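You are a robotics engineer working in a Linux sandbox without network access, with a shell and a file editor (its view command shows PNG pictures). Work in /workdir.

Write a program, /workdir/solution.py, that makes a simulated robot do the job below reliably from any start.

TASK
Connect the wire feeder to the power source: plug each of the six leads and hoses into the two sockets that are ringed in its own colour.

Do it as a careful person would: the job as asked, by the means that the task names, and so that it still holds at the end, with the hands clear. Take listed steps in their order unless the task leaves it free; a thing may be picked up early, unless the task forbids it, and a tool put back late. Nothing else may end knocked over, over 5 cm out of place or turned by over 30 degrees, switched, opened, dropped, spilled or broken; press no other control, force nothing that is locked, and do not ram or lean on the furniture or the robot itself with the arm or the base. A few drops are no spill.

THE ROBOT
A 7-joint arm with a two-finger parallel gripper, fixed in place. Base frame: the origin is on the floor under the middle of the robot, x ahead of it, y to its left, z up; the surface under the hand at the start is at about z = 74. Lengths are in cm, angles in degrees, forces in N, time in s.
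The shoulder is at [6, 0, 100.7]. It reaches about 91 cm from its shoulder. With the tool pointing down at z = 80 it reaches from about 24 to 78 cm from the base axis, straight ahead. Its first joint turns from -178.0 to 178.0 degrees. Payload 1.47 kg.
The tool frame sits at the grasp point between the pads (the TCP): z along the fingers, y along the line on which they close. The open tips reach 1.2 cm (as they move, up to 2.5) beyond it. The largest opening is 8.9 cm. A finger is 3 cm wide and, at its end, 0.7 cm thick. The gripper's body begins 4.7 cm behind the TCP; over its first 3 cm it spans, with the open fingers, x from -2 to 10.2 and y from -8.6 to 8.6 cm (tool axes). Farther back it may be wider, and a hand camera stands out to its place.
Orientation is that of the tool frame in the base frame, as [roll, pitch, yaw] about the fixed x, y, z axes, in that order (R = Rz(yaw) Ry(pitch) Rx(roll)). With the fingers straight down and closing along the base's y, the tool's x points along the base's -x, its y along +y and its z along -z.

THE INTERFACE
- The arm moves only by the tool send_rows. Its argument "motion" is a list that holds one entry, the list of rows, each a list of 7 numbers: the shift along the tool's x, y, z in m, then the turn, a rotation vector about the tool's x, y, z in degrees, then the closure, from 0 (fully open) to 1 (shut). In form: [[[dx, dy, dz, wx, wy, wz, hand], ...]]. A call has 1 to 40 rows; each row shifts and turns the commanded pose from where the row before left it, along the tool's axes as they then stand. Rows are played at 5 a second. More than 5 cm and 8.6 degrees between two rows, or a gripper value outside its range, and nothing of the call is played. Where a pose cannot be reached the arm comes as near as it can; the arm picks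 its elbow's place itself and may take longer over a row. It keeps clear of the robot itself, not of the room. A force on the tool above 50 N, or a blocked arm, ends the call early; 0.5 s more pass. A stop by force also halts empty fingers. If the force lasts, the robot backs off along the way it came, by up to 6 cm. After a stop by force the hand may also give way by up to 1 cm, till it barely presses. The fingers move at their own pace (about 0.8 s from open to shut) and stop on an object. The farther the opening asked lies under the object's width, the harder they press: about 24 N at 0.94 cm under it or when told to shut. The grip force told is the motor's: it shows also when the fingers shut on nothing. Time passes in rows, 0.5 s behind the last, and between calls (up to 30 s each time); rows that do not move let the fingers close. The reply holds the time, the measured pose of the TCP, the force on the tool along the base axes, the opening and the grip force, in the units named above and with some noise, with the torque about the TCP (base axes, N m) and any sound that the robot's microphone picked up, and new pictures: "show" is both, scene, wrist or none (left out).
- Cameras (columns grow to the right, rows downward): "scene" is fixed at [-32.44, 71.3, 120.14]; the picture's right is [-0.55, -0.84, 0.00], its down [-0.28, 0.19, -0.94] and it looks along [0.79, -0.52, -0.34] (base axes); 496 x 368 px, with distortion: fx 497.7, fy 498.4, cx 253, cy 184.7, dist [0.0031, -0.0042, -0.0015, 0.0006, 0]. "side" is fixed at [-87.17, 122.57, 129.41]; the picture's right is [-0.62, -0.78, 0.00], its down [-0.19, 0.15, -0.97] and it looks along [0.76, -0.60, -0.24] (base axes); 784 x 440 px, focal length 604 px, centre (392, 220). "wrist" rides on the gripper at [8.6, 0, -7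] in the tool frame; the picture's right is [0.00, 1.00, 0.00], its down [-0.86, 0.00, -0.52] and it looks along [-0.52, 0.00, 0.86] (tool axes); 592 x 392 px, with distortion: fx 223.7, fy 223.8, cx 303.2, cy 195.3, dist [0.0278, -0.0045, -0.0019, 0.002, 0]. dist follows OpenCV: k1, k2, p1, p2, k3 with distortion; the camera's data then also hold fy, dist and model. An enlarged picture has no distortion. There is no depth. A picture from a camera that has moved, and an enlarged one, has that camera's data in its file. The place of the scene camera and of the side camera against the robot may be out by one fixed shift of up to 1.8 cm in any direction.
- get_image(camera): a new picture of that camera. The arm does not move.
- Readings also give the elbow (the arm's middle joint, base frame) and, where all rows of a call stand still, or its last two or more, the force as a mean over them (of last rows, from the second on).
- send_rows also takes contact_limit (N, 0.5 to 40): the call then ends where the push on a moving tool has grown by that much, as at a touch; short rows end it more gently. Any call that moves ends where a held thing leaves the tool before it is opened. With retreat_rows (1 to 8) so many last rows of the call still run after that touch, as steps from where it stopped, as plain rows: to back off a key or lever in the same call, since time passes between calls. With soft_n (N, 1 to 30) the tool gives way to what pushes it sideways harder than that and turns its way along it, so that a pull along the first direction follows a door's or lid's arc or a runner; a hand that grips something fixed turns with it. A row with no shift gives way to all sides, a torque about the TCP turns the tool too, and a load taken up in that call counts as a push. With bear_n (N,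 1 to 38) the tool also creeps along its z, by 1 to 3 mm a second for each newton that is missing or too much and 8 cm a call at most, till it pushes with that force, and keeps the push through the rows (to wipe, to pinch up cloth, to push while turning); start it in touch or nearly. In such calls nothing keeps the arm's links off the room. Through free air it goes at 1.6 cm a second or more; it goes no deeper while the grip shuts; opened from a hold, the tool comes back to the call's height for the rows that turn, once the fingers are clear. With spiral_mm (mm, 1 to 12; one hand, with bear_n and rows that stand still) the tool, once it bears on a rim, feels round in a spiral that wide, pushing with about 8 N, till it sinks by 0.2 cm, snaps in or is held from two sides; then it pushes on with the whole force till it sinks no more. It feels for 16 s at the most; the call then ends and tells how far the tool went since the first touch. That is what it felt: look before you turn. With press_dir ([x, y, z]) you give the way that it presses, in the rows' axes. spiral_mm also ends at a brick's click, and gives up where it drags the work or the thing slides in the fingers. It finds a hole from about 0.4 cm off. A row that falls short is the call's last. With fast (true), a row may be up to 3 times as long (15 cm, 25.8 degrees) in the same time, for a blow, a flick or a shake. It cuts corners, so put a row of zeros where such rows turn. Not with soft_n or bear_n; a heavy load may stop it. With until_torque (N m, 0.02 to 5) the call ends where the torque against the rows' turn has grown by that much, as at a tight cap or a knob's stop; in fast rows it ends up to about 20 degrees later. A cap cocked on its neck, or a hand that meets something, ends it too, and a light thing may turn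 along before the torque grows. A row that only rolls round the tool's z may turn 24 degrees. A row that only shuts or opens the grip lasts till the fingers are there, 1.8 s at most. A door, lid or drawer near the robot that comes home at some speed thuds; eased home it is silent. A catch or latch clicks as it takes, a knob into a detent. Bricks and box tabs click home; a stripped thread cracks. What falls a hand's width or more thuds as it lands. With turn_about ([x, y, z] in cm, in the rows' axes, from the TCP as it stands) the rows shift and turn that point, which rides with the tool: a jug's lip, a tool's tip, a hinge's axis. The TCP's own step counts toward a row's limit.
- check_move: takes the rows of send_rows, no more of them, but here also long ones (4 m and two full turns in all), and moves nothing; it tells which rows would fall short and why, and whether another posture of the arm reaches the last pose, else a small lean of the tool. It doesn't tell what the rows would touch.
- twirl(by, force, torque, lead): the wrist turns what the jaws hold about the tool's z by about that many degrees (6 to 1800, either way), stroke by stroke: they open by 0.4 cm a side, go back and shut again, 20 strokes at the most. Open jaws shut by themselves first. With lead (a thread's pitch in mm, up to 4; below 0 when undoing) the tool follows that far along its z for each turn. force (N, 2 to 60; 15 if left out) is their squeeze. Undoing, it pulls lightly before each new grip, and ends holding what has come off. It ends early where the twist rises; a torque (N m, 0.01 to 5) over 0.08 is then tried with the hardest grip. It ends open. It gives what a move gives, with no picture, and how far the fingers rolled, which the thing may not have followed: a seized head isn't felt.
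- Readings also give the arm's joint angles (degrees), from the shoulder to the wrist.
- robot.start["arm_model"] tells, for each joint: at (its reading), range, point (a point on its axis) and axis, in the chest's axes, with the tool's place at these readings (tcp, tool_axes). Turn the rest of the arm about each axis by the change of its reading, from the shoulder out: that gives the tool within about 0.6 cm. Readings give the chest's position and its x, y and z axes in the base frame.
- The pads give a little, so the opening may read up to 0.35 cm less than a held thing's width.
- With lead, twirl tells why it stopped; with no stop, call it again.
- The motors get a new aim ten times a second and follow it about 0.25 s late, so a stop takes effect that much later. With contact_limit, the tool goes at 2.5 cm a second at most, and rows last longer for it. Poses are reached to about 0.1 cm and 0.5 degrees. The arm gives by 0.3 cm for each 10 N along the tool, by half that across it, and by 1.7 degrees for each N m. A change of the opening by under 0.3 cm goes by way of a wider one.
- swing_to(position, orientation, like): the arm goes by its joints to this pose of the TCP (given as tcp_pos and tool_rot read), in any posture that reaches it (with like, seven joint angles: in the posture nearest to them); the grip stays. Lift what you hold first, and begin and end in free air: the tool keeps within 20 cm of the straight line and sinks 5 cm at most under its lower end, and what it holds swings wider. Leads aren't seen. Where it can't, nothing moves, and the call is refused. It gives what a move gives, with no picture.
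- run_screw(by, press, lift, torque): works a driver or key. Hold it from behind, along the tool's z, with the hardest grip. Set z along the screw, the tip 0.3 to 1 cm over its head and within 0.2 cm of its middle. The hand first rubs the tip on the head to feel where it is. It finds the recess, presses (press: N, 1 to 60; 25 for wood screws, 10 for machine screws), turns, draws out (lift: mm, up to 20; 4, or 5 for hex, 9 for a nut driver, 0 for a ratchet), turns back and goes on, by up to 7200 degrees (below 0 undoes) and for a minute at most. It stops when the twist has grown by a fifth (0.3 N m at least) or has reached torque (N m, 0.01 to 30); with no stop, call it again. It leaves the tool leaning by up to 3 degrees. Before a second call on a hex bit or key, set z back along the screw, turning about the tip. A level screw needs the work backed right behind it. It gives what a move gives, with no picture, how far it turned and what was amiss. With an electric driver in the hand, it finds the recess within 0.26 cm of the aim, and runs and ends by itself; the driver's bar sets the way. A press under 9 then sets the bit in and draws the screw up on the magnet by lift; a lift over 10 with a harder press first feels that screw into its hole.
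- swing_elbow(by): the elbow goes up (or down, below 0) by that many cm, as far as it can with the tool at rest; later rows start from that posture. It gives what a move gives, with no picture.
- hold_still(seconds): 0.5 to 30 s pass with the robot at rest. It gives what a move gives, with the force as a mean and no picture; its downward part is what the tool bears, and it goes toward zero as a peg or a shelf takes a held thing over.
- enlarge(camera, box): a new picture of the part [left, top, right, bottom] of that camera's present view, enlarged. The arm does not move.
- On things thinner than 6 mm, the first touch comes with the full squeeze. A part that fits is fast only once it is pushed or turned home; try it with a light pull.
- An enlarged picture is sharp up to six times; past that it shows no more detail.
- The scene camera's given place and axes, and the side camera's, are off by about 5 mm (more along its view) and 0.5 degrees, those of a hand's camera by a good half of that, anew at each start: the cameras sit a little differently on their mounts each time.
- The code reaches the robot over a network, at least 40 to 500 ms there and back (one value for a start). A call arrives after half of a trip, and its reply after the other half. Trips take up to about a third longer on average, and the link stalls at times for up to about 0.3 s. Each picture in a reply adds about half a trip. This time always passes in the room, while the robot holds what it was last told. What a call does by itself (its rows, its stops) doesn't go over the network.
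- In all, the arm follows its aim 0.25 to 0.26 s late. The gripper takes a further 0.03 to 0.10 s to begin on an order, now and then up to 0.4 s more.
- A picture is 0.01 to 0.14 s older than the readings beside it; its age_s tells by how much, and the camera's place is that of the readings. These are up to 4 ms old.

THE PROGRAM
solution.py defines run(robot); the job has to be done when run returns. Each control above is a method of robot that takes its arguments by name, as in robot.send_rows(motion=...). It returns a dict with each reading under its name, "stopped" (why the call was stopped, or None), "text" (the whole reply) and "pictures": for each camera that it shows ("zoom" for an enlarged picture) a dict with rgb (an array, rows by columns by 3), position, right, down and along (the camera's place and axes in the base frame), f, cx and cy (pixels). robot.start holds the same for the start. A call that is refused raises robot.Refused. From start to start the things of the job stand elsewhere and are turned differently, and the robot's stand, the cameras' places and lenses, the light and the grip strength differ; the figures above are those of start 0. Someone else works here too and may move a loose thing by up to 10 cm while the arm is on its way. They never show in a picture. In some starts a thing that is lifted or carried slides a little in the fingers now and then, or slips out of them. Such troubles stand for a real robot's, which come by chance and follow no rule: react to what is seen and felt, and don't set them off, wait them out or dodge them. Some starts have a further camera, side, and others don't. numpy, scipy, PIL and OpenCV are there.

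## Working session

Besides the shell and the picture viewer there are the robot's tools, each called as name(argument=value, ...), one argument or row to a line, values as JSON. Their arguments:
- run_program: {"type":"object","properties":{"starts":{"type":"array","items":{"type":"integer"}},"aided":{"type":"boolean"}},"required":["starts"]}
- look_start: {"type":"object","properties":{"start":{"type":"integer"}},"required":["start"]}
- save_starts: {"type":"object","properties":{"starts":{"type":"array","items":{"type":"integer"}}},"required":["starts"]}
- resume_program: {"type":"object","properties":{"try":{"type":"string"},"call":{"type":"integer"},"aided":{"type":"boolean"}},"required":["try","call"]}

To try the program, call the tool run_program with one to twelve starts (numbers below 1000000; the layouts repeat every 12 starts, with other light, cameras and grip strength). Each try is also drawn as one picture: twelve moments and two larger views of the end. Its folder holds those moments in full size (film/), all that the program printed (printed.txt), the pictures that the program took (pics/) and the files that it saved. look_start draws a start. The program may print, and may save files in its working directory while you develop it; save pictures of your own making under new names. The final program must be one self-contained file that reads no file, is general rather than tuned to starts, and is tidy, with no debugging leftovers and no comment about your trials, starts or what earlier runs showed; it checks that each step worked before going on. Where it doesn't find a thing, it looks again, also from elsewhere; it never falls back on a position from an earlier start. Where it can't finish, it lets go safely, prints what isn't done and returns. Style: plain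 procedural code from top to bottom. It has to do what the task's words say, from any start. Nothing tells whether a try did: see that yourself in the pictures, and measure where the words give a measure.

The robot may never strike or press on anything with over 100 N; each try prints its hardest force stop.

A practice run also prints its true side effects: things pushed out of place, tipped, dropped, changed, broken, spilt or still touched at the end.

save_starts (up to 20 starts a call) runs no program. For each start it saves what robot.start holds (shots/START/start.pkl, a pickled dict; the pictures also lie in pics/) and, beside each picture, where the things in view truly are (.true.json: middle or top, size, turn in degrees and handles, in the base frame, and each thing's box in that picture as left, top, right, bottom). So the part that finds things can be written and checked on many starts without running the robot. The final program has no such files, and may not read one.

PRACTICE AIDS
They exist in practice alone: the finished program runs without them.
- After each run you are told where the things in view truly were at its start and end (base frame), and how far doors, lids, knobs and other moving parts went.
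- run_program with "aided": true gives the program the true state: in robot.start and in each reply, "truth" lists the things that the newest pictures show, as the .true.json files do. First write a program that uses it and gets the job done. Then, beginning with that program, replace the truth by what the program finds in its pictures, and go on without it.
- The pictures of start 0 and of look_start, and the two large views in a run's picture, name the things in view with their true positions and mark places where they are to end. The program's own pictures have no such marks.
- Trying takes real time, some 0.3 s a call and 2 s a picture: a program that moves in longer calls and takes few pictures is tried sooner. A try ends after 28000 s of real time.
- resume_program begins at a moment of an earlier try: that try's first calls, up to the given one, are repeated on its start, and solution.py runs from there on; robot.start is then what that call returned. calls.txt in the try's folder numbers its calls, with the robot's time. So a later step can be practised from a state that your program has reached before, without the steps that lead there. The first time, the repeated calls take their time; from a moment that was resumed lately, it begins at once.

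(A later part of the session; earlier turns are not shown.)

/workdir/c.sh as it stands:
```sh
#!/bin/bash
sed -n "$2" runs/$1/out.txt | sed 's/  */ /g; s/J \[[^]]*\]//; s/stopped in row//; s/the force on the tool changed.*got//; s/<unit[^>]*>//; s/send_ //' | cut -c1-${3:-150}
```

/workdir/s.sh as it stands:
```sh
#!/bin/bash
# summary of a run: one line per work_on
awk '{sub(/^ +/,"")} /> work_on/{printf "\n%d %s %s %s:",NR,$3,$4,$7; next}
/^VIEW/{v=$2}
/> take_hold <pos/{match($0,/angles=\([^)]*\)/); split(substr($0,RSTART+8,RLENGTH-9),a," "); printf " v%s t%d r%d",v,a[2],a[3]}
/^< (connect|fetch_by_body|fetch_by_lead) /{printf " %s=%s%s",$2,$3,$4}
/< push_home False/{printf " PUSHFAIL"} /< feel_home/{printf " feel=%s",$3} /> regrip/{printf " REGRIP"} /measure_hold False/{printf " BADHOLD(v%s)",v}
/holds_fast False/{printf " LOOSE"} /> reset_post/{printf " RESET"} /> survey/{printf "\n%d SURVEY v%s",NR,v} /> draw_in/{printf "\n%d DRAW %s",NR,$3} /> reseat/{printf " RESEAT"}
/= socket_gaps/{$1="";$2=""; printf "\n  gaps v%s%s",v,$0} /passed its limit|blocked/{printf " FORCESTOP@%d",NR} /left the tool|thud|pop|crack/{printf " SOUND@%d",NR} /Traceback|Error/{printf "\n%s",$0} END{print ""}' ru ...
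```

```bash
cd /workdir; ./s.sh 024_start159 | grep -v SURVEY | cut -c1-200; grep -n -A14 "> draw_in" runs/024_start159/out.txt | sed 's/  */ /g; s/J \[[^]]*\]//; s/stopped in row//; s/the force on the tool changed.*got//; s/send_ //' | cut -c1-150 | head -70
```

```text
1 yellow [54.72,17.65,74.88] s0.79: RESET 
32 yellow [58.79,18.46,74.88] s0.58: 
99 yellow [58.5,18.38,74.88] s0.52: 
  gaps v26  blu:None gre:0.10 bla:0.05 pur:0.10 yel:0.45 red:0.10 RESEAT v26 t20 r0 
  gaps v28  blu:None gre:0.10 bla:-0.00 pur:0.10 yel:0.35 red:0.10 
  gaps v30  red:0.10 bla:0.05 gre:0.10 yel:0.10 blu:0.10 pur:0.15 
191 DRAW yellow v35 t10 r0 
221 DRAW yellow v40 t0 r0 
250 DRAW yellow v45 t0 r0 
290 DRAW yellow v50 t0 r0 blu 
355 DRAW yellow v58 t0 r0 
394 yellow [56.5,0.51,74.88] s0.86: v64 t20 r5 OK RESET 
  gaps v67  blu:0.10 gre:0.15 bla:-0.00 pur:0.15 yel:0.10 red:0.15 
  gaps v69  red:0.10 bla:0.05 gre:0.10 yel:0.10 blu:0.10 pur:0.10 
191:> draw_in yellow (view31 view32 view33 view34)
192- .c96 t1425 12 contact [50.49,22.09,86.47] [-20.0,20.0,0.0] F [0.0,0.2,0.7] w 3.30  
193- .c97 t1426 1 show [50.49,22.08,86.48] [-20.0,20.0,0.0] F [-0.4,-0.1,-0.4] w 3.30  
194- VIEW 35 call 97
195- = grip_on_lead <position=[54.18,17.78,76.76] angles=(10.00 10.00 0.00) opening=1.70 depth=0.80>
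196- > take_hold <position=[54.18,17.78,76.76] angles=(10.00 10.00 0.00) opening=1.70 depth=0.80> (0.15 1.30)
197- .c98 t1430 7 contact [54.36,17.83,79.97] [10.0,10.0,0.0] F [-2.1,2.0,1.2] w 1.70  
198- .c99 t1433 8 contact [54.34,17.9,77.38] [10.0,10.0,0.0] F [-2.2,1.4,3.9] w 1.79  STOP  8: 
199- .c100 t1434 1 [54.3,17.87,77.4] [10.0,10.0,0.0] F [-3.9,1.2,5.4] w 1.62  
200- .c101 t1436 1 [54.31,17.88,77.5] [10.0,10.0,0.0] F [-1.2,0.8,1.5] w 2.08  
201- .c102 t1440 6 contact [54.35,17.85,85.82] [10.0,10.0,0.0] F [-0.5,0.0,-1.0] w 2.08  
202- < take_hold False
203-> survey -16.00
204- .c103 t1448 15 contact [44.6,27.15,97.41] [95.0,31.0,0.0] F [-0.2,-1.0,0.0] w 2.08  
205- .c104 t1448 1 show [44.58,27.16,97.39] [95.0,31.0,0.0] F [-1.2,-0.4,-0.4] w 2.08  
--
221:> draw_in yellow (view36 view37 view38 view39)
222- .c111 t1499 19 contact [46.14,15.49,86.16] [40.0,20.0,0.0] F [0.4,0.7,-0.3] w 2.08  
223- .c112 t1500 1 show [46.14,15.47,86.16] [40.0,20.0,0.0] F [0.3,0.1,0.1] w 2.08  
224- VIEW 40 call 112
225- = grip_on_lead <position=[49.99,16.99,76.53] angles=(40.00 0.00 0.00) opening=1.70 depth=0.80>
226- > take_hold <position=[49.99,16.99,76.53] angles=(40.00 0.00 0.00) opening=1.70 depth=0.80> (0.15 1.30)
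227- .c113 t1504 4 contact [49.92,16.85,79.62] [40.0,-0.0,-0.0] F [0.3,-1.2,-0.7] w 1.64  
228- .c114 t1507 8 contact [50.29,16.91,77.51] [40.0,0.0,-0.0] F [1.6,-0.3,3.0] w 1.71  STOP  8: 
229- .c115 t1508 1 [50.2,17.0,77.54] [40.0,-0.0,-0.0] F [1.2,-0.4,2.1] w 1.99  
230- .c116 t1512 6 contact [50.18,16.92,85.79] [40.0,-0.0,0.0] F [0.0,0.3,0.8] w 1.99  
231- < take_hold False
232-> survey -20.00
233- .c117 t1520 12 contact [40.72,26.87,97.31] [95.0,31.0,-0.0] F [0.1,0.0,-0.2] w 1.99  
234- .c118 t1521 1 show [40.72,26.86,97.3] [95.0,31.0,-0.0] F [0.4,-0.4,-0.2] w 1.99  
235- VIEW 41 call 118
--
250:> draw_in yellow (view41 view42 view43 view44)
251- .c125 t1569 24 contact [45.45,9.24,86.4] [60.0,20.0,0.0] F [-0.4,-0.3,-0.1] w 1.99  
252- .c126 t1570 1 show [45.42,9.24,86.37] [60.0,20.0,0.0] F [0.0,0.7,0.1] w 1.99  
253- VIEW 45 call 126
254- = grip_on_lead <position=[47.74,13.38,76.53] angles=(50.00 0.00 0.00) opening=1.70 depth=0.80>
255- > take_hold <position=[47.74,13.38,76.53] angles=(50.00 0.00 0.00) opening=1.70 depth=0.80> (0.15 1.30)
256- .c127 t1574 5 contact [47.8,13.48,79.6] [50.0,0.0,-0.0] F [-0.8,0.0,0.1] w 1.66  
257- .c128 t1577 8 contact [47.76,13.42,76.55] [50.0,0.0,-0.0] F [0.4,0.4,0.6] w 1.66  
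258- .c129 t1578 1 [47.77,13.42,76.54] [50.0,0.0,-0.0] F [-0.8,0.4,0.2] w 0.37  
259- < take_hold True
260- .c130 t1580 4 contact [47.84,13.38,80.47] [50.0,-0.0,0.0] F [0.3,0.5,-1.9] w 0.37  
261- > put_down [51.81,1.57,73.99] 50.00 0.00
262- .c131 t1586 7 contact [51.75,1.56,81.02] [50.0,-0.0,0.0] F [1.1,-0.3,0.6] w 0.37  
263- .c132 t1587 3 contact [51.79,1.59,78.99] [50.0,-0.0,0.0] F [0.4,0.4,0.5] w 0.37  
264- .c133 t1589 7 contact [51.77,1.55,76.47] [50.0,-0.0,0.0] F [1.6,-0.2,0.0] w 0.37  
--
290:> draw_in yellow (view46 view47 view48 view49)
291- .c147 t1669 23 contact [53.89,5.76,86.42] [50.0,20.0,-0.0] F [0.2,0.2,-0.2] w 2.89  
292- .c148 t1670 1 show [53.87,5.74,86.42] [50.0,20.0,-0.0] F [0.1,-0.1,0.1] w 2.89  
293- VIEW 50 call 148
294- = grip_on_lead <position=[56.39,8.81,76.53] angles=(50.00 0.00 0.00) opening=1.70 depth=0.80>
295- > take_hold <position=[56.39,8.81,76.53] angles=(50.00 0.00 0.00) opening=1.70 depth=0.80> (0.15 1.30)
296- .c149 t1674 4 contact [56.31,8.78,79.49] [50.0,-0.0,0.0] F [0.1,0.8,-0.1] w 1.69  
297- .c150 t1676 8 contact [56.44,8.79,78.13] [50.0,0.0,-0.0] F [-1.0,0.1,0.9] w 1.69  STOP  6: 
298- .c151 t1678 1 [56.44,8.79,78.13] [50.0,0.0,-0.0] F [-0.1,0.2,0.4] w 1.95  
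299- .c152 t1681 5 contact [56.47,8.79,86.01] [50.0,0.0,-0.0] F [0.4,-0.3,-0.1] w 1.95  
300- < take_hold False
301-> work_on <blue [46.06,24.03,74.88] h72 p0 s0.76>
302- > inspect <blue [46.06,24.03,74.88] h72 p0 s0.76>
303- .c153 t1692 7 contact [35.57,18.18,91.8] [72.0,25.0,0.0] F [-0.3,0.6,-0.3] w 1.95  
304- .c154 t1692 1 show [35.59,18.18,91.81] [72.0,25.0,0.0] F [0.3,-0.4,-0.1] w 1.95  
--
355:> draw_in yellow (view54 view55 view56 view57)
356- .c178 t1754 10 [51.16,1.56,86.4] [40.0,20.0,-0.0] F [-0.8,0.3,-0.5] w 2.90  
357- .c179 t1755 1 show [51.15,1.6,86.4] [40.0,20.0,-0.0] F [0.8,0.1,0.4] w 2.90  
358- VIEW 58 call 179
359- = grip_on_lead <position=[54.11,4.77,76.53] angles=(30.00 0.00 0.00) opening=1.70 depth=0.80>
360- > take_hold <position=[54.11,4.77,76.53] angles=(30.00 0.00 0.00) opening=1.70 depth=0.80> (0.15 1.30)
```

```bash
cd /workdir && python3 build.py && wc -l solution.py src/*.py && cat build.py && ls
```

```text
  1513 solution.py
    57 src/a_head.py
   151 src/b_motion.py
   113 src/c_pictures.py
   162 src/d_units.py
   222 src/e_plugs.py
   247 src/f_survey.py
   275 src/g_handling.py
   222 src/h_job.py
  2962 total
import glob,sys
src=''.join(open(f).read() for f in sorted(glob.glob('/workdir/src/*.py')))
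if len(sys.argv)<2 or sys.argv[1]!='final':
    import re
    names=set(re.findall(r'^def (\w+)',src,re.M))
    W=[n for n in 'find_units search_units survey inspect take_hold put_down insert push_home feel_home regrip draw_in reseat fetch_by_body holds_fast connect fetch_by_lead work_on check_sockets reset_posture look_for_lead recover'.split() if n in names]
    Q=[n for n in 'measure_units refine_plug hemmed_in grip_on_lead free_spot socket_gaps measure_hold gap_left'.split() if n in names]
    src+='\n_WRAP=%r;_QUIET=%r\n'%(W,Q)+open('/workdir/dev_tail.py').read()
    for extra in sys.argv[1:]: src+=open(extra).read()
open('/workdir/solution.py','w').write(src); compile(src,'s','exec')
build.py
c.sh
collect_tail.py
dev.py
dev_tail.py
ed.py
exp1.py
geo.py
held.pkl
held_data.py
held_fits0.pkl
held_fits1.pkl
lib0.py
mk_resume.py
mont.py
p.py
pf.sh
pics
runs
s.sh
shots
solution.py
src
srcB
src_v2
src_v3
src_v4
src_v5
start0
t1.py
t10.py
t11.py
t12.py
t13.py
t14.py
t15.py
t16.py
t17.py
t18.py
t19.py
t2.py
t20.py
t21.py
t22.py
t23.py
t24.py
t25.py
t26.py
t3.py
t4.py
t5.py
t6.py
t7.py
t8.py
t9.py
tail_resume.py
tail_scramble.py
tail_test.py
tt.py
v
vv.py
```

```bash
cd /workdir && cat src/a_head.py src/b_motion.py src/c_pictures.py src/d_units.py
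```

```text
"""Plug six leads into the colour-matched sockets of a power source and a wire feeder.

Lengths are in cm and angles in degrees, in the robot's base frame.  The hand works with its
camera on the side of the plug's pin and leans back over the lead, which keeps the wrist far from
its limits and the held plug in view.
"""
import functools
import itertools
from types import SimpleNamespace

import cv2
import numpy as np
from scipy import ndimage, optimize
from scipy.spatial.transform import Rotation

COLOURS = ("black", "green", "blue", "red", "yellow", "purple")
WOOD_COLOUR = np.array([1.0, 0.835, 0.62])
UP = np.array([0.0, 0.0, 1.0])

# The robot.
SHOULDER = np.array([6.0, 0.0, 100.7])
CAMERA = np.array([8.6, 0.0, -7.0])     # in the tool frame
ARM_LENGTH, WRIST_OFFSET, HAND_LENGTH = 64.0, 7.6, 26.5
FULL_OPENING = 8.88
TIP_REACH = 2.45            # of the nearly shut fingers, beyond the TCP
FINGER_HALF_WIDTH = 1.5
FINGER_THICKNESS = 0.7
STIFFNESS = 20.0            # N per cm, of the arm and the pads along a held plug

# The units: a row of sockets on the face of a ledge, in front of a taller case.
SOCKET_HEIGHT = 4.83
SLOTS = 5.0 * (np.arange(6) - 2.5)
RING_RADIUS = 1.8
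LEDGE_DEPTH, LEDGE_HALF_WIDTH, LEDGE_HEIGHT = 7.0, 16.7, 8.8
CASE_DEPTH, CASE_HALF_WIDTH, CASE_HEIGHT = 30.0, 17.3, 25.0

# The plugs: a brass pin, a coloured eight-sided body and a black boot, in that order.
BODY_HALF_LENGTH, BODY_RADIUS, CHAMFER = 1.8, 0.89, 0.1
SEATED_LENGTH = 5.0         # of what stands out of a socket
PIN_LENGTH = dict(black=1.8, green=1.6, blue=1.6, red=1.6, yellow=1.4, purple=1.4)
PIN_RADIUS = dict(black=0.6, green=0.4, blue=0.4, red=0.4, yellow=0.5, purple=0.5)
PIN_PLAY = 0.12             # a pin lies this far under the middle of its ring
SLACK_SPAN = 54.0           # from a socket to the far plug of its lead, with the lead still slack

# Handling.
GRIP_TILT = 20.0            # the hand leans back by this much over a plug that is to go in
GRIP_BEHIND = 1.0           # the TCP behind the body's middle, so that the fingers stay off the panel
GRIP_DEPTH = 0.8            # the fingers' lowest corner under the plug's axis
WIDE_GRIP, NARROW_GRIP, LEAD_GRIP = 2.9, 2.25, 1.7      # openings: for a plug that lies free, a crowded one and a lead
LEAST_TILT = 13.0           # with less, the camera would meet the case as the plug goes in
CARRY_HEIGHT = 10.0         # of a carried plug over the bench
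SEATED_GAP = 0.28           # a plug that stands farther off the panel has not snapped in
PUSH = 25.0                 # N, about twice what a plug needs to snap in
TUG = 10.0                  # N; a carried lead that pulls harder has caught on something
MOST_SETBACKS, MOST_SEARCHES = 45, 8

S = SimpleNamespace()       # what the program knows so far


# ---------------------------------------------------------------- geometry

def level(heading):
    """The level unit vector with this heading."""
    return np.array([np.cos(np.radians(heading)), np.sin(np.radians(heading)), 0.0])


def heading_of(vector):
    return float(np.degrees(np.arctan2(vector[1], vector[0])))


def wrap(angle):
    return (angle + 180.0) % 360.0 - 180.0


def unit_vector(vector):
    return vector / np.linalg.norm(vector, axis=-1, keepdims=True)


def azimuth(point):
    return heading_of(np.asarray(point) - SHOULDER)


def ramp(value, zero, one):
    return np.clip((value - zero) / (one - zero), 0.0, 1.0)


def hand_axes(heading, tilt, roll=0.0):
    """Tool axes with the camera toward heading, the hand leaning back by tilt and to the right by roll."""
    turn = Rotation.from_euler("ZXY", [heading, roll, -tilt], degrees=True)
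    return turn.as_matrix() @ np.diag([1.0, -1.0, -1.0])


def hand_angles(axes):
    heading, roll, tilt = Rotation.from_matrix(axes @ np.diag([1.0, -1.0, -1.0])).as_euler("ZXY", degrees=True)
    return np.array([heading, -tilt, roll])


def in_reach(position, axes):
    """Whether the wrist joint of a hand at this pose lies within the arm's length of the shoulder."""
    wrist = (position - HAND_LENGTH * axes[:, 2] - SHOULDER) @ axes
    return np.hypot(np.hypot(wrist[0], wrist[1]) - WRIST_OFFSET, wrist[2]) < ARM_LENGTH


def hand_parts(opening):
    """Points on the hand and wrist in the tool frame, one array for each convex part."""
    inner, knuckle = opening / 2.0, 5.6 + 0.34 * opening
    parts = (  # the spacing of the points, then two cross-sections: z and the ranges of x and y
        (0.6, (TIP_REACH, -1.55, 1.55, inner, inner + 0.7), (1.3, -1.55, 1.55, inner, inner + 0.7)),
        (0.6, (1.3, -1.55, 1.55, inner, inner + 1.4), (-1.7, -1.55, 1.55, inner, inner + 1.4)),
        (0.15, (-1.5, -1.55, 1.55, inner, inner + 1.9), (-4.45, -1.2, 1.2, 0.0, knuckle)),
        (0.3, (-4.45, -1.2, 1.2, 0.0, knuckle), (-5.1, -1.2, 1.2, 0.0, knuckle)),
        (0.3, (-5.1, -1.2, 1.2, 0.0, knuckle), (-7.5, -1.2, 1.2, 0.0, 5.2)),
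        (1.0, (-4.4, -2.5, 2.5, 0.0, 5.2), (-15.0, -3.8, 3.8, 0.0, 5.0)),
        (1.0, (-8.4, -5.8, -3.0, 0.0, 2.6), (-12.6, -5.8, -3.0, 0.0, 2.6)),
        (1.0, (-6.7, 8.2, 9.6, 0.0, 1.5), (-8.9, 7.4, 11.2, 0.0, 1.5)),
        (1.0, (-8.9, 7.4, 11.2, 0.0, 1.5), (-13.0, 3.5, 6.0, 0.0, 1.0)),
        (1.2, (-15.0, -4.0, 4.0, 0.0, 5.3), (-31.0, -5.0, 5.0, 0.0, 5.3)))
    clouds = []
    for (spacing, near, far), side in itertools.product(parts, (1.0, -1.0)):
        z, x0, x1, y0, y1 = np.linspace(near, far, int(abs(far[0] - near[0]) / spacing) + 2).T
        clouds.append(np.vstack([np.c_[x, side * y, z] for x, y in ((x0, y0), (x0, y1), ((x0 + x1) / 2.0, y1), (x1, y1), (x1, y0))]))
    return clouds


# ---------------------------------------------------------------- moving

def measured_pose():
    return np.array(S.reply["tcp_pos"], float), Rotation.from_euler("xyz", S.reply["tool_rot"], degrees=True).as_matrix()


def poses_through(stops, step=4.0):
    """Poses from the commanded one through (position, angles) stops; the hand never turns past the wrist's back."""
    position, here = S.position, hand_angles(S.axes)
    turn = wrap(here[0] - azimuth(position))
    if abs(turn) > 120.0 and turn * S.reply["joint angles"][6] > 0.0:
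        turn -= 360.0 * np.sign(turn)
    here[0] = azimuth(position) + turn
    poses = []
    for goal, angles in stops:
        angles = np.array([azimuth(goal) + wrap(angles[0] - azimuth(goal)), *angles[1:]])
        count = int(max(1, np.ceil(np.linalg.norm(goal - position) / step), np.ceil(np.abs(angles - here).sum() / 8.0)))
        poses += [(position + share * (goal - position), hand_axes(*(here + share * (angles - here))))
                  for share in np.arange(1, count + 1) / count]
        position, here = goal, angles
    return poses


def play(poses, **options):
    """Send the hand through these poses and keep track of the commanded one; tells whether it got there."""
    for first in range(0, len(poses), 40):
        rows = []
        for position, axes in poses[first:first + 40]:
            turn = Rotation.from_matrix(S.axes.T @ axes).as_rotvec(degrees=True)
            rows.append([*map(float, (position - S.position) @ S.axes / 100.0), *map(float, turn), S.closure])
            S.position, S.axes = position, axes
        S.reply = S.robot.send_rows(motion=[rows], **options)
        position, axes = measured_pose()
        give = np.linalg.norm(S.reply["wrist_force"]) / STIFFNESS
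        lag = Rotation.from_matrix(S.axes.T @ axes).as_rotvec(degrees=True)
        if S.reply["stopped"] or np.linalg.norm(position - S.position) > 0.8 + give or np.linalg.norm(lag) > 4.0 + 5.0 * give:
            S.position, S.axes = position, axes
            return False
        if give < 0.13:     # rows are relative, so in free air the readings keep the reckoning from drifting
            S.position, S.axes = (S.position + position) / 2.0, S.axes @ Rotation.from_rotvec(lag / 2.0, degrees=True).as_matrix()
    return True


def carry(poses):
    """Like play, but while a lead may hang on the hand, the move ends as soon as that is pulled taut."""
    return play(poses, contact_limit=TUG) if S.wary else play(poses)


def move(*stops, step=4.0, **options):
    return play(poses_through(stops, step), **options)


def shift(offset, step=4.0, **options):
    return move((S.position + offset, hand_angles(S.axes)), step=step, **options)


def stand(rows=1, **options):
    return play([(S.position, S.axes)] * rows, **options)


def closure_for(opening):
    return float(np.clip(1.0 - opening / FULL_OPENING, 0.0, 1.0))


def set_opening(opening):
    S.closure = closure_for(opening)
    stand()


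def swing(position, angles):
    """Go by the joints to a pose in free air, with the elbow up."""
    side = azimuth(position)
    like = [side, 0.0, 0.0, 115.0, 0.0, 40.0, float(np.clip(wrap(side - angles[0]), -170.0, 170.0))]
    orientation = Rotation.from_matrix(hand_axes(*angles)).as_euler("xyz", degrees=True)
    try:
        S.reply = S.robot.swing_to(position=list(map(float, position)), orientation=list(map(float, orientation)), like=like)
    except S.robot.Refused:
        return False
    S.position, S.axes = measured_pose()
    if S.reply["stopped"] or np.linalg.norm(S.position - position) > 0.5:
        return False
    S.position, S.axes = np.array(position, float), hand_axes(*angles)
    return True


# ---------------------------------------------------------------- pictures

def as_view(picture, hand):
    """A wrist picture with its lens, the hand's pose and a map of how well each pixel fits each colour."""
    lens = np.array([[picture["f"], 0.0, picture["cx"]], [0.0, picture.get("fy", picture["f"]), picture["cy"]], [0.0, 0.0, 1.0]])
    view = SimpleNamespace(rgb=np.asarray(picture["rgb"]), lens=lens, dist=np.array(picture.get("dist", [0.0] * 5), float),
                           hand=hand, opening=S.reply["width"], given_place=np.array(picture["position"], float),
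                           given_axes=np.array([picture["right"], picture["down"], picture["along"]], float))
    view.maps = colour_maps(view.rgb, picture["f"])
    return remount(view, S.mount)


def remount(view, mount):
    """Correct the camera's given pose by a shift and a turn along its own axes."""
    view.place = view.given_place + mount[:3] @ view.given_axes
    view.axes = Rotation.from_rotvec(mount[3:], degrees=True).as_matrix() @ view.given_axes
    return view


def look(at=None):
    """A picture from the wrist; with points to look at, an enlarged one that holds them."""
    if at is None:
        stand(show="wrist")
        S.wrist = as_view(S.reply["pictures"]["wrist"], measured_pose())
        return S.wrist
    height, width = S.wrist.rgb.shape[:2]
    position, axes = measured_pose()
    pixels = project(S.wrist, (at - position) @ axes @ S.wrist.hand[1].T + S.wrist.hand[0])
    low, high = pixels.min(axis=0), pixels.max(axis=0)
    size = np.array([width, height]) * np.clip(np.max((high - low) / [width, height]), 1.0 / 6.0, 1.0)
    corner = np.clip((low + high - size) / 2.0, 0.0, np.array([width, height]) - size)
    reply = S.robot.enlarge(camera="wrist", box=[int(v) for v in (*corner, *(corner + size))])
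    return as_view(reply["pictures"]["zoom"], (position, axes))


def balanced(rgb):
    """Hue, saturation and value of a picture, with its colour cast taken out by the look of the wooden bench."""
    image = cv2.GaussianBlur(rgb.astype(np.float32) / 255.0, (0, 0), 0.6)
    hue, saturation, value = cv2.split(cv2.cvtColor(image, cv2.COLOR_RGB2HSV))
    wood = (np.abs(hue - 33.0) < 12.0) & (np.abs(saturation - 0.38) < 0.22) & (np.abs(value - 0.62) < 0.32)
    if wood.mean() > 0.05:
        pixels = image[wood & (saturation > 0.75 * np.percentile(saturation[wood], 80))]
        gains = WOOD_COLOUR / np.median(pixels / pixels[:, :1], axis=0)
        S.gains = (gains / gains.mean()).astype(np.float32)
    return cv2.split(cv2.cvtColor(image * S.gains, cv2.COLOR_RGB2HSV))


def colour_maps(rgb, focal_length):
    """For each colour of lead, and for brass, wood and the light panel, how well each pixel fits it, from 0 to 1."""
    hue, saturation, value = balanced(rgb)
    gleam = ramp(value, 0.6, 0.9)       # a highlight keeps a thing's hue but pales it

    def near_hue(middle, spread):
        return ramp(np.abs(wrap(hue - middle)), spread + 3.0, spread - 3.0)

    def coloured(least):
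        return ramp(saturation, least - 0.07, least + 0.07) * ramp(value, 0.15, 0.3)

    maps = dict(red=near_hue(0.0, 19.0) * coloured(0.42 - 0.17 * gleam),
                yellow=near_hue(61.0, 18.0) * coloured(0.45 - 0.2 * gleam * ramp(hue, 46.0, 51.0)),
                green=near_hue(128.0, 40.0) * coloured(0.26), blue=near_hue(223.0, 24.0) * coloured(0.33),
                purple=near_hue(283.0, 33.0) * coloured(0.25),
                black=ramp(value, 0.85, 0.68) * ramp(saturation - 0.012 / (value + 0.01), 0.23, 0.13),
                dark=ramp(value, 0.48, 0.33),
                brass=np.maximum(near_hue(42.0, 18.0) * coloured(0.54), near_hue(55.0, 12.0) * ramp(value, 0.85, 0.95) * coloured(0.15)),
                wood=near_hue(34.0, 9.0) * ramp(np.abs(saturation - 0.39), 0.22, 0.14),
                panel=ramp(saturation, 0.3, 0.2) * ramp(value, 0.3, 0.42))
    maps = {name: fit.astype(np.float32) for name, fit in maps.items()}
    glare, streak = ramp(value, 0.85, 0.95) * (1.0 - maps["wood"]), np.ones((2 * int(focal_length / 45.0) + 1,) * 2, np.uint8)
    for colour in COLOURS[1:]:          # a streak of glare takes the colour of what lies on both sides of it
        maps[colour] = np.maximum(maps[colour], glare * cv2.morphologyEx(maps[colour], cv2.MORPH_CLOSE, streak))
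    maps["brass"] = cv2.morphologyEx(maps["brass"], cv2.MORPH_CLOSE, np.ones((2 * int(focal_length / 100.0) + 1,) * 2, np.uint8))
    return maps


def project(view, points):
    """Pixels of points (any leading shape); far outside the picture for points that the lens cannot see."""
    local = (points - view.place) @ view.axes.T
    depth = np.maximum(local[..., 2], 1e-3)
    x, y = np.clip(local[..., 0] / depth, -2.0, 2.0), np.clip(local[..., 1] / depth, -2.0, 2.0)
    k1, k2, p1, p2, k3 = view.dist
    r2 = x * x + y * y
    radial = 1.0 + r2 * (k1 + r2 * (k2 + r2 * k3))
    x, y = x * radial + 2 * p1 * x * y + p2 * (r2 + 2 * x * x), y * radial + p1 * (r2 + 2 * y * y) + 2 * p2 * x * y
    return np.stack([view.lens[0, 0] * x + view.lens[0, 2], view.lens[1, 1] * y + view.lens[1, 2]], axis=-1)


def rays(view, pixels):
    flat = cv2.undistortPoints(np.array(pixels, float).reshape(-1, 1, 2), view.lens, view.dist).reshape(-1, 2)
    return unit_vector(np.c_[flat, np.ones(len(flat))] @ view.axes)


def at_height(view, pixels, height):
    """Where the rays through these pixels meet a level plane."""
    directions = rays(view, pixels)
    return view.place + directions * ((height - view.place[2]) / np.minimum(directions[:, 2:], -1e-3))


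def sample(image, pixels, outside=0.0):
    return ndimage.map_coordinates(image, [pixels[..., 1].ravel(), pixels[..., 0].ravel()], order=1,
                                   cval=outside).reshape(pixels.shape[:-1])


def covered_by(view, clouds, margin):
    """The pixels that these convex clouds of points cover."""
    mask = np.zeros(view.rgb.shape[:2], np.uint8)
    for cloud in clouds:
        cloud = cloud[(cloud - view.place) @ view.axes[2] > 1.0]
        if len(cloud) > 3:
            cv2.fillConvexPoly(mask, cv2.convexHull(np.round(project(view, cloud)).astype(np.int32)), 1)
    return ndimage.maximum_filter(mask, 2 * int(margin) + 1) > 0


# ---------------------------------------------------------------- the units

def on_unit(unit, depth, left, height):
    """Points given by their depth behind the panel and their place left of and above the socket row's middle."""
    depth, left, height = (np.asarray(v, float)[..., None] for v in (depth, left, height))
    return unit.middle + depth * level(unit.heading) + left * level(unit.heading + 90.0) + height * UP


def in_unit(unit, points):
    """Depth behind the panel, place to the left and height over the table of these points."""
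    offset = points - unit.middle
    return offset @ level(unit.heading), offset @ level(unit.heading + 90.0), offset[..., 2] + SOCKET_HEIGHT


def room_from_units(points, seated_plugs=False):
    """The distance of each point from the nearer unit, and if asked from the plugs that stand out of it."""
    room = np.full(points.shape[:-1], 100.0)
    for unit in S.units:
        depth, left, height = in_unit(unit, points)
        boxes = [(0.0, LEDGE_DEPTH, 0.0, LEDGE_HALF_WIDTH, LEDGE_HEIGHT), (LEDGE_DEPTH, LEDGE_DEPTH + CASE_DEPTH, 0.0, CASE_HALF_WIDTH, CASE_HEIGHT)]
        if seated_plugs:
            boxes += [(-SEATED_LENGTH, 0.0, socket_left(unit, colour), BODY_RADIUS, SOCKET_HEIGHT + BODY_RADIUS) for colour in unit.filled]
        for front, back, middle, half_width, top in boxes:
            gaps = np.stack([np.maximum(front - depth, depth - back), np.abs(left - middle) - half_width, height - top])
            room = np.minimum(room, np.linalg.norm(np.maximum(gaps, 0.0), axis=0) + np.minimum(gaps.max(axis=0), 0.0))
    return room


def hidden_by_units(view, points):
    """Which of these points have a ledge between them and the camera."""
    sight = view.place - points
    hidden = np.zeros(points.shape[:-1], bool)
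    for height in (LEDGE_HEIGHT, LEDGE_HEIGHT / 2.0):
        share = np.clip((S.table + height - 0.1 - points[..., 2:]) / sight[..., 2:], 0.0, 1.0)
        hidden |= room_from_units(points + share * sight) < 0.0
    return hidden


def socket_left(unit, colour):
    return SLOTS[unit.colours.index(colour)]


def socket_of(unit, colour):
    return on_unit(unit, 0.0, socket_left(unit, colour), 0.0)


def floor_under(points):
    """The height of the bench or ledge under each point."""
    floor = np.full(points.shape[:-1], S.table)
    for unit in S.units:
        depth, left, _ = in_unit(unit, points)
        floor[(depth > 0.0) & (np.abs(left) < LEDGE_HALF_WIDTH + 0.5)] = S.table + LEDGE_HEIGHT
    return floor


def ring_colours(view, unit):
    """How well each of the unit's six rings fits each colour in this view."""
    around = np.radians(np.arange(0, 360, 45))
    pixels = project(view, on_unit(unit, 0.0, SLOTS[:, None] + 1.2 * np.cos(around), 1.2 * np.sin(around)))
    fits = np.stack([sample(view.maps[name], pixels).mean(axis=1) for name in ("dark",) + COLOURS[1:]], axis=1)
    fits[:, 0] *= 1.0 - fits[:, 1:].max(axis=1)
    return fits


def find_rows(view):
    """Rows of six rings of different colours on a light panel, with a score up to 1 for each."""
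    blobs = []
    for colour in COLOURS[1:]:
        _, _, stats, middles = cv2.connectedComponentsWithStats((view.maps[colour] > 0.5).astype(np.uint8))
        for area, pixel in zip(stats[1:, cv2.CC_STAT_AREA], middles[1:]):
            point = at_height(view, pixel, S.table + SOCKET_HEIGHT)[0]
            size = area * (np.linalg.norm(point - view.place) / view.lens[0, 0]) ** 2
            if 1.0 < size < 40.0 and np.linalg.norm(point - SHOULDER) < 110.0:
                blobs.append(point)
    rows = []
    for first, second in itertools.combinations(blobs, 2):
        span = np.linalg.norm(second - first)
        steps = int(round(span / 5.0))
        if not 2 <= steps <= 5 or abs(span - 5.0 * steps) > 0.4 * steps:
            continue
        heading = heading_of(second - first) - 90.0
        if (first - view.place) @ level(heading) < 0.0:
            heading += 180.0
        for slot in range(6 - steps):
            middle = (first + second) / 2.0 - (SLOTS[slot] + 2.5 * steps) * level(heading + 90.0)
            row = SimpleNamespace(middle=middle, heading=wrap(heading), colours=[], filled=set())
            bare = on_unit(row, 0.0, SLOTS[:, None] + [-2.5, 2.5, 0.0], [0.0, 0.0, -2.8])
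            panel = sample(view.maps["panel"], project(view, bare)).mean(axis=1)
            if panel.mean() > 0.5:
                fits = ring_colours(view, row) * panel[:, None]
                row.score = fits[optimize.linear_sum_assignment(-fits)].mean()
                rows.append(row)
    return rows


def best_rows(rows):
    """The two best rows that stand apart, the left one first."""
    chosen = []
    for row in sorted(rows, key=lambda row: -row.score):
        if row.score > 0.55 and len(chosen) < 2 and all(np.linalg.norm(row.middle - other.middle) > 31.0 for other in chosen):
            chosen.append(row)
    return sorted(chosen, key=lambda row: -azimuth(row.middle))


def ring_middle(view, unit, slot):
    """The pixel of one ring's middle, from a circle fitted to its outline on the panel; None if it is not plainly seen."""
    middle = on_unit(unit, 0.0, SLOTS[slot], 0.0)
    if unit_vector(middle - view.place) @ level(unit.heading) < 0.35:
        return None
    image = view.rgb.astype(np.float32)
    around = np.radians(np.arange(0, 360, 7.5))
    outward = np.c_[np.cos(around), np.sin(around)]
    offset = np.zeros(2)
    for reach in (0.75, 0.5, 0.3):
        radii = RING_RADIUS + np.linspace(-reach, reach, 31)
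        flat = offset + outward[:, None] * radii[:, None]
        pixels = project(view, on_unit(unit, 0.0, SLOTS[slot] + flat[..., 0], flat[..., 1]))
        profiles = np.stack([sample(image[..., channel], pixels, np.nan) for channel in range(3)], axis=-1)
        if np.isnan(profiles).any():
            return None
        ring, panel = np.median(profiles[:, :3], axis=(0, 1)), np.median(profiles[:, -3:], axis=(0, 1))
        contrast = np.linalg.norm(ring - panel)
        if contrast < 35.0:
            return None
        inside = (profiles - panel) @ (ring - panel) / contrast ** 2
        plain = (np.abs(inside[:, 0] - 1.0) < 0.45) & (np.abs(inside[:, -1]) < 0.45)
        if plain.sum() < 20:
            return None
        inside = (inside - inside[:, -1:]) / np.maximum(inside[:, :1] - inside[:, -1:], 0.1)
        edge = (radii[0] + 2.0 * reach * np.clip(inside, 0.0, 1.0).mean(axis=1))[plain]
        fit = optimize.least_squares(lambda p: edge - outward[plain] @ p[:2] - p[2], [0.0, 0.0, RING_RADIUS],
                                     loss="cauchy", f_scale=0.03)
        offset = offset + fit.x[:2]
    if np.sum(np.abs(fit.fun) < 0.05) < 34 or abs(fit.x[2] - RING_RADIUS) > 0.15:
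        return None
    return project(view, on_unit(unit, 0.0, SLOTS[slot] + offset[0], offset[1]))


def measure_units(views):
    """Fit both units and the camera's mounting to the rings in these views; tells whether the fit is sound."""
    for _ in range(3):
        seen = [(view, index, slot, ring_middle(view, unit, slot))
                for view in views for index, unit in enumerate(S.units) for slot in range(6)]
        seen = [entry for entry in seen if entry[3] is not None]
        if not seen:
            return False

        def misfit(values):
            S.mount = values[:6].copy()
            for unit, (x, y, heading) in zip(S.units, values[7:].reshape(2, 3)):
                unit.middle, unit.heading = np.array([x, y, values[6]]), heading
            for view in views:
                remount(view, S.mount)
            errors = [project(view, on_unit(S.units[index], 0.0, SLOTS[slot], 0.0)) - pixel for view, index, slot, pixel in seen]
            return np.r_[np.ravel(errors), 0.3 * S.mount]

        guess = np.r_[S.mount, S.units[0].middle[2], np.ravel([[*unit.middle[:2], unit.heading] for unit in S.units])]
        errors = misfit(optimize.least_squares(misfit, guess, loss="soft_l1", f_scale=0.3).x)[:-6]
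    counts = [[sum(entry[0] is view and entry[1] == index for entry in seen) for view in views] for index in range(2)]
    return all(sum(count >= 3 for count in row) >= 2 for row in counts) and np.median(np.abs(errors)) < 0.4
```

```bash
cd /workdir && cat src/e_plugs.py
```

```text
# ---------------------------------------------------------------- finding plugs

def seated_plug(unit, colour, gap):
    """A plug as it sits in this unit's socket of its colour, with its body this far off the panel."""
    middle = socket_of(unit, colour) - (BODY_HALF_LENGTH + gap) * level(unit.heading)
    return SimpleNamespace(colour=colour, middle=middle, axis=level(unit.heading))


def loose_things(view):
    """Keep in the view's maps only what may be a loose lead: not the hand, the labels or the seated plugs."""
    position, axes = view.hand
    hidden = covered_by(view, [position + part @ axes.T for part in hand_parts(view.opening)[:12]], view.lens[0, 0] / 60.0)
    corners = np.array(list(itertools.product((-1.0, 1.0), repeat=3))).T
    for unit in S.units:
        for colour, left in zip(unit.colours, SLOTS):
            label = on_unit(unit, 1.25 + 0.8 * corners[0], left + 2.3 * corners[1], LEDGE_HEIGHT - SOCKET_HEIGHT)
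            for name in (colour, "brass"):
                view.maps[name][covered_by(view, [label], 1)] = 0.0
            if colour in unit.filled:
                hidden |= covered_by(view, [on_unit(unit, 2.5 * corners[0] - 2.5, left + corners[1], corners[2])], 1)
    for fit in view.maps.values():
        fit[hidden] = 0.0
    view.maps["seen"] = (~hidden).astype(np.float32)
    return view


def plan_of(view, around, half_size, height, scale):
    """The view's maps redrawn from above, for things at this height over the bench or a ledge."""
    steps = np.arange(-half_size * scale, half_size * scale + 1) / scale
    points = np.stack(np.broadcast_arrays(around[0] + steps[None, :], around[1] + steps[:, None], 0.0), axis=-1)
    points[..., 2] = floor_under(points) + height
    pixels = project(view, points).astype(np.float32)
    usable = ~hidden_by_units(view, points) & (np.linalg.norm((points - view.place)[..., :2], axis=-1) < 1.3 * (view.place[2] - points[..., 2]))
    blur = max(0.1, 0.4 * view.lens[0, 0] / (view.place[2] - S.table) / scale)
    maps = {name: cv2.remap(cv2.GaussianBlur(fit, (0, 0), blur), pixels[..., 0], pixels[..., 1], cv2.INTER_LINEAR) * usable
            for name, fit in view.maps.items()}
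    on_ledge = points[..., 2] > S.table + LEDGE_HEIGHT
    maps["bare"] = np.where(on_ledge, maps["seen"] - np.max([maps[colour] for colour in COLOURS[1:]], axis=0), maps["wood"])
    return points, maps


def find_plugs(view, colours, around, half_size):
    """Plugs of these colours that lie within half_size of a point, by matching their shape from above."""
    scale = 4
    points, maps = plan_of(view, around, half_size, BODY_RADIUS, scale)
    x, y = np.meshgrid(*[np.arange(-4 * scale, 4 * scale + 1) / scale] * 2)
    headings = np.arange(0.0, 360.0, 12.0)
    scores = {colour: [] for colour in colours}
    for heading in headings:
        along, across = x * level(heading)[0] + y * level(heading)[1], np.abs(y * level(heading)[0] - x * level(heading)[1])

        def mean_in(name, rear, front, inner, outer):
            zone = ((along >= rear) & (along <= front) & (across >= inner) & (across <= outer)).astype(np.float32)
            return cv2.filter2D(maps[name], -1, zone / zone.sum(), borderType=cv2.BORDER_CONSTANT)

        pin = np.minimum(1.3 * (mean_in("brass", 2.0, 3.1, 0.0, 0.35) - 0.7 * mean_in("brass", 2.2, 3.4, 0.9, 1.4)), 1.0)
        boot = np.minimum(1.3 * mean_in("black", -2.8, -2.0, 0.0, 0.35), 1.0)
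        for colour in colours:
            body = mean_in(colour, -1.6, 1.6, 0.0, 0.75) - 0.5 * mean_in(colour, -1.8, 2.6, 1.2, 1.8)
            scores[colour].append(ramp(body, 0.3, 0.95) * (0.4 + 0.35 * pin + 0.25 * boot if colour != "black" else 0.15 + 0.7 * pin + 0.15 * boot))
    plugs = []
    on_bench = ramp(cv2.blur(maps["bare"], (8 * scale + 1, 8 * scale + 1)), 0.05, 0.2)
    for colour in colours:
        best, turn = on_bench * np.max(scores[colour], axis=0), np.argmax(scores[colour], axis=0)
        if colour == "black":       # on the dark ledge only the pin would show
            best[points[..., 2] > S.table + LEDGE_HEIGHT] *= 0.55
        for _ in range(4):
            cell = np.unravel_index(np.argmax(best), best.shape)
            if best[cell] > 0.25:
                plugs.append(SimpleNamespace(colour=colour, middle=points[cell].copy(), axis=level(headings[turn[cell]]), score=float(best[cell])))
            best[np.linalg.norm((points - points[cell])[..., :2], axis=-1) < 1.7] = 0.0
    return plugs


def find_lead(view, colour):
    """Stretches of this colour's lead that lie with room for a finger on either side."""
    scale = 5
    points, maps = plan_of(view, view.place, 26.0, 0.4, scale)
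    x, y = np.meshgrid(*[np.arange(-3 * scale, 3 * scale + 1) / scale] * 2)
    headings = np.arange(0.0, 180.0, 10.0)
    scores = []
    for heading in headings:
        along, across = np.abs(x * level(heading)[0] + y * level(heading)[1]), np.abs(y * level(heading)[0] - x * level(heading)[1])
        lead, beside = (along <= 1.6) & (across <= 0.2), (along <= 1.6) & (across >= 0.7) & (across <= 1.5)
        scores.append(ramp(cv2.filter2D(maps[colour], -1, lead / lead.sum() - beside / beside.sum()), 0.2, 0.8)
                      * ramp(cv2.filter2D(maps["bare"], -1, beside / beside.sum()), 0.55, 0.95))
    best, turn = np.max(scores, axis=0), np.argmax(scores, axis=0)
    if colour == "black":       # it cannot be told from the units' own dark parts
        best[room_from_units(points) < 1.5] = 0.0
    stretches = []
    while best.max() > 0.5 and len(stretches) < 150:
        cell = np.unravel_index(np.argmax(best), best.shape)
        stretches.append(SimpleNamespace(middle=points[cell] + (BODY_RADIUS - 0.4) * UP, axis=level(headings[turn[cell]]), score=float(best[cell])))
        best[np.linalg.norm((points - points[cell])[..., :2], axis=-1) < 0.9] = 0.0
    return stretches


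def outline_fit(view, fit, middle, axis, half_length, radius, ends, widths, sides=True):
    """How sharply a map falls off across the outline of a cylinder; ends tells which of its ends count."""
    pixels = []
    for grow in np.r_[-widths, widths]:
        sight = middle - view.place
        side = unit_vector(np.cross(axis, sight))
        away = np.cross(side, axis)
        spread = (radius + grow) / np.sqrt(1.0 - (radius / (sight @ away)) ** 2)
        along = np.linspace(-0.85, 0.85, 9)[:, None] * half_length * axis
        points = [middle + along + spread * side, middle + along - spread * side] if sides else []
        around = np.radians(np.linspace(-60.0, 60.0, 8))[:, None]
        for end in ends:
            face = middle + end * (half_length + grow) * axis
            outward = -np.sign(end * (face - view.place) @ axis) * away
            points.append(face + 0.9 * radius * (np.sin(around) * side + np.cos(around) * outward))
        pixels.append(np.vstack(points))
    values = sample(fit, project(view, np.array(pixels)))
    return values[:len(widths)].mean() - values[len(widths):].mean()


def plug_fit(views, plug, widths):
    """How well the outlines of a plug's body and pin agree with the views, up to 1."""
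    half_pin = PIN_LENGTH[plug.colour] / 2.0
    pin = plug.middle + (BODY_HALF_LENGTH + half_pin) * plug.axis
    return np.mean([0.7 * outline_fit(view, view.maps[plug.colour], plug.middle, plug.axis, BODY_HALF_LENGTH, BODY_RADIUS, (-1, 1), widths)
                    + 0.3 * outline_fit(view, view.maps["brass"], pin, plug.axis, half_pin, PIN_RADIUS[plug.colour], (1,), widths)
                    for view in views])


def refine_plug(views, plug):
    """The lying plug's place and heading that agree best with views from two sides."""
    def posed(values):
        return SimpleNamespace(colour=plug.colour, middle=plug.middle + values[:3], axis=level(heading_of(plug.axis) + 20.0 * values[3]))

    values = np.zeros(4)
    for widths, size in ((np.array([0.12, 0.35]), 0.4), (np.array([0.04, 0.1, 0.18]), 0.12)):
        result = optimize.minimize(lambda v: 0.02 * v[2] ** 2 - plug_fit(views, posed(v), widths), values, method="Nelder-Mead",
                                   options=dict(initial_simplex=values + np.vstack([np.zeros(4), size * np.eye(4)]), xatol=0.01, fatol=0.002))
        values = result.x
    found = posed(values)
    found.middle[2] += np.clip(floor_under(found.middle[None])[0] + BODY_RADIUS - found.middle[2], -0.5, 0.5)
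    found.score = -float(result.fun)
    return found


def plug_outlines(view, plug, spin):
    """The outlines of a plug's body and pin in a view, as convex polygons."""
    side = unit_vector(np.cross(UP, plug.axis))
    end, corner = BODY_HALF_LENGTH, BODY_RADIUS / np.cos(np.pi / 8.0)
    tip, pin = end + PIN_LENGTH[plug.colour], PIN_RADIUS[plug.colour]
    outlines = []
    for count, sections in ((8, ((-end, corner - CHAMFER), (CHAMFER - end, corner), (end - CHAMFER, corner), (end, corner - CHAMFER))),
                            (24, ((end, pin), (tip - CHAMFER, pin), (tip, pin - CHAMFER)))):
        around = spin + (np.arange(count)[:, None] + 0.5) * 2.0 * np.pi / count
        spokes = np.cos(around) * side + np.sin(around) * np.cross(plug.axis, side)
        pixels = project(view, np.vstack([plug.middle + along * plug.axis + radius * spokes for along, radius in sections]))
        outlines.append(pixels[cv2.convexHull(pixels.astype(np.float32), returnPoints=False)[:, 0]])
    return outlines


def normals_of(outline):
    return unit_vector((np.roll(outline, -1, axis=0) - outline)[:, ::-1] * [1.0, -1.0])


def outside_of(outline, pixels):
    """How far each pixel lies outside a convex polygon."""
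    return np.max(np.sum((pixels[:, None] - outline) * normals_of(outline), axis=-1), axis=1)


def edges_near(image, outline, reach):
    """For points all round an outline, the nearest strong edge within reach pixels, and its strength."""
    lengths = np.r_[0.0, np.cumsum(np.linalg.norm(np.roll(outline, -1, axis=0) - outline, axis=1))]
    marks = np.arange(0.0, lengths[-1], 3.0)
    sides = np.searchsorted(lengths, marks, side="right") - 1
    normals = normals_of(outline)[sides]
    points = outline[sides] + (marks - lengths[sides])[:, None] * normals[:, ::-1] * [-1.0, 1.0]
    offsets = np.arange(-reach, reach + 0.1, 0.25)
    inner, outer = (np.stack([sample(image[..., channel], points[:, None] + (offsets + way)[:, None] * normals[:, None], np.nan)
                              for channel in range(3)], axis=-1) for way in (-1.0, 1.0))
    steps = np.nan_to_num(np.linalg.norm(outer - inner, axis=-1))
    best = np.argmax(steps * np.exp(-0.5 * (offsets / reach) ** 2), axis=1)
    return points + offsets[best, None] * normals, steps[np.arange(len(best)), best]


def fit_held_plug(view, colour, middle, lean, spin):
    """From a guess, the held plug's middle in the tool frame, its lean from the tool's x and the share of its outline that fits."""
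    position, axes = view.hand
    image = cv2.GaussianBlur(np.sqrt(view.rgb.astype(np.float32) / 255.0), (0, 0), 0.8)
    priors = np.array([3.0, 10.0, 3.0, 100.0, 30.0, 10.0])    # for the shifts, the lean, the sideways slant and the spin

    def posed(values):
        axis = unit_vector(np.array([np.cos(np.radians(lean) + values[3]), values[4], np.sin(np.radians(lean) + values[3])]))
        return SimpleNamespace(colour=colour, middle=position + axes @ (middle + values[:3]), axis=axes @ axis)

    def misfit(values):
        outlines = plug_outlines(view, posed(values), spin + values[5])
        return np.r_[outside_of(outlines[0], edges[0]), outside_of(outlines[1], edges[1]), priors * values]

    slides = np.arange(-1.5, 1.51, 0.1)[:, None] * np.array([np.cos(np.radians(lean)), 0.0, np.sin(np.radians(lean)), 0.0, 0.0, 0.0])
    values = max(slides, key=lambda slide: plug_fit([view], posed(slide), np.array([0.06, 0.2])))
    for reach in np.array([0.25, 0.18, 0.12, 0.07, 0.045, 0.045]) * view.lens[0, 0] / 12.0:
        outlines = plug_outlines(view, posed(values), spin + values[5])
        found = [edges_near(image, outline, reach) for outline in outlines]
        edges = [pixels[(strength > 0.04) & (outside_of(other, pixels) > 3.0)] for (pixels, strength), other in zip(found, outlines[::-1])]
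        for _ in range(3):
            errors = misfit(values)
            slopes = np.stack([(misfit(values + 1e-3 * way) - errors) / 1e-3 for way in np.eye(6)], axis=1)
            weights = np.r_[1.0 / np.hypot(1.0, errors[:-6] / max(0.6, reach / 4.0)), np.ones(6)]
            values = values - np.linalg.lstsq(slopes * weights[:, None], errors * weights, rcond=None)[0]
    share = np.sum(np.exp(-(misfit(values)[:-6] / 0.8) ** 2)) / sum(len(pixels) for pixels, _ in found)
    return middle + values[:3] * [1.0, 0.0, 1.0], lean + float(np.degrees(values[3])), float(share)


def seat_gap(view, unit, colour):
    """How far the plug in this socket stands off the panel; None if there is no plug of its colour."""
    gaps = np.arange(-0.3, 1.65, 0.05)
    seats = [seated_plug(unit, colour, gap) for gap in gaps]
    fits = [outline_fit(view, view.maps[colour], seat.middle, seat.axis, BODY_HALF_LENGTH, BODY_RADIUS, (-1,), np.array([0.08, 0.2]), sides=False)
            for seat in seats]
    seat = seats[int(np.argmax(fits))]
    body = seat.middle + np.linspace(-1.4, 1.0, 9)[:, None, None] * seat.axis + np.array([[-0.6], [0.0], [0.6]]) * np.cross(UP, seat.axis)
    present = max(fits) > 0.15 and sample(view.maps[colour] - view.maps["wood"], project(view, body)).mean() > 0.25
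    return float(gaps[np.argmax(fits)]) if present else None
```

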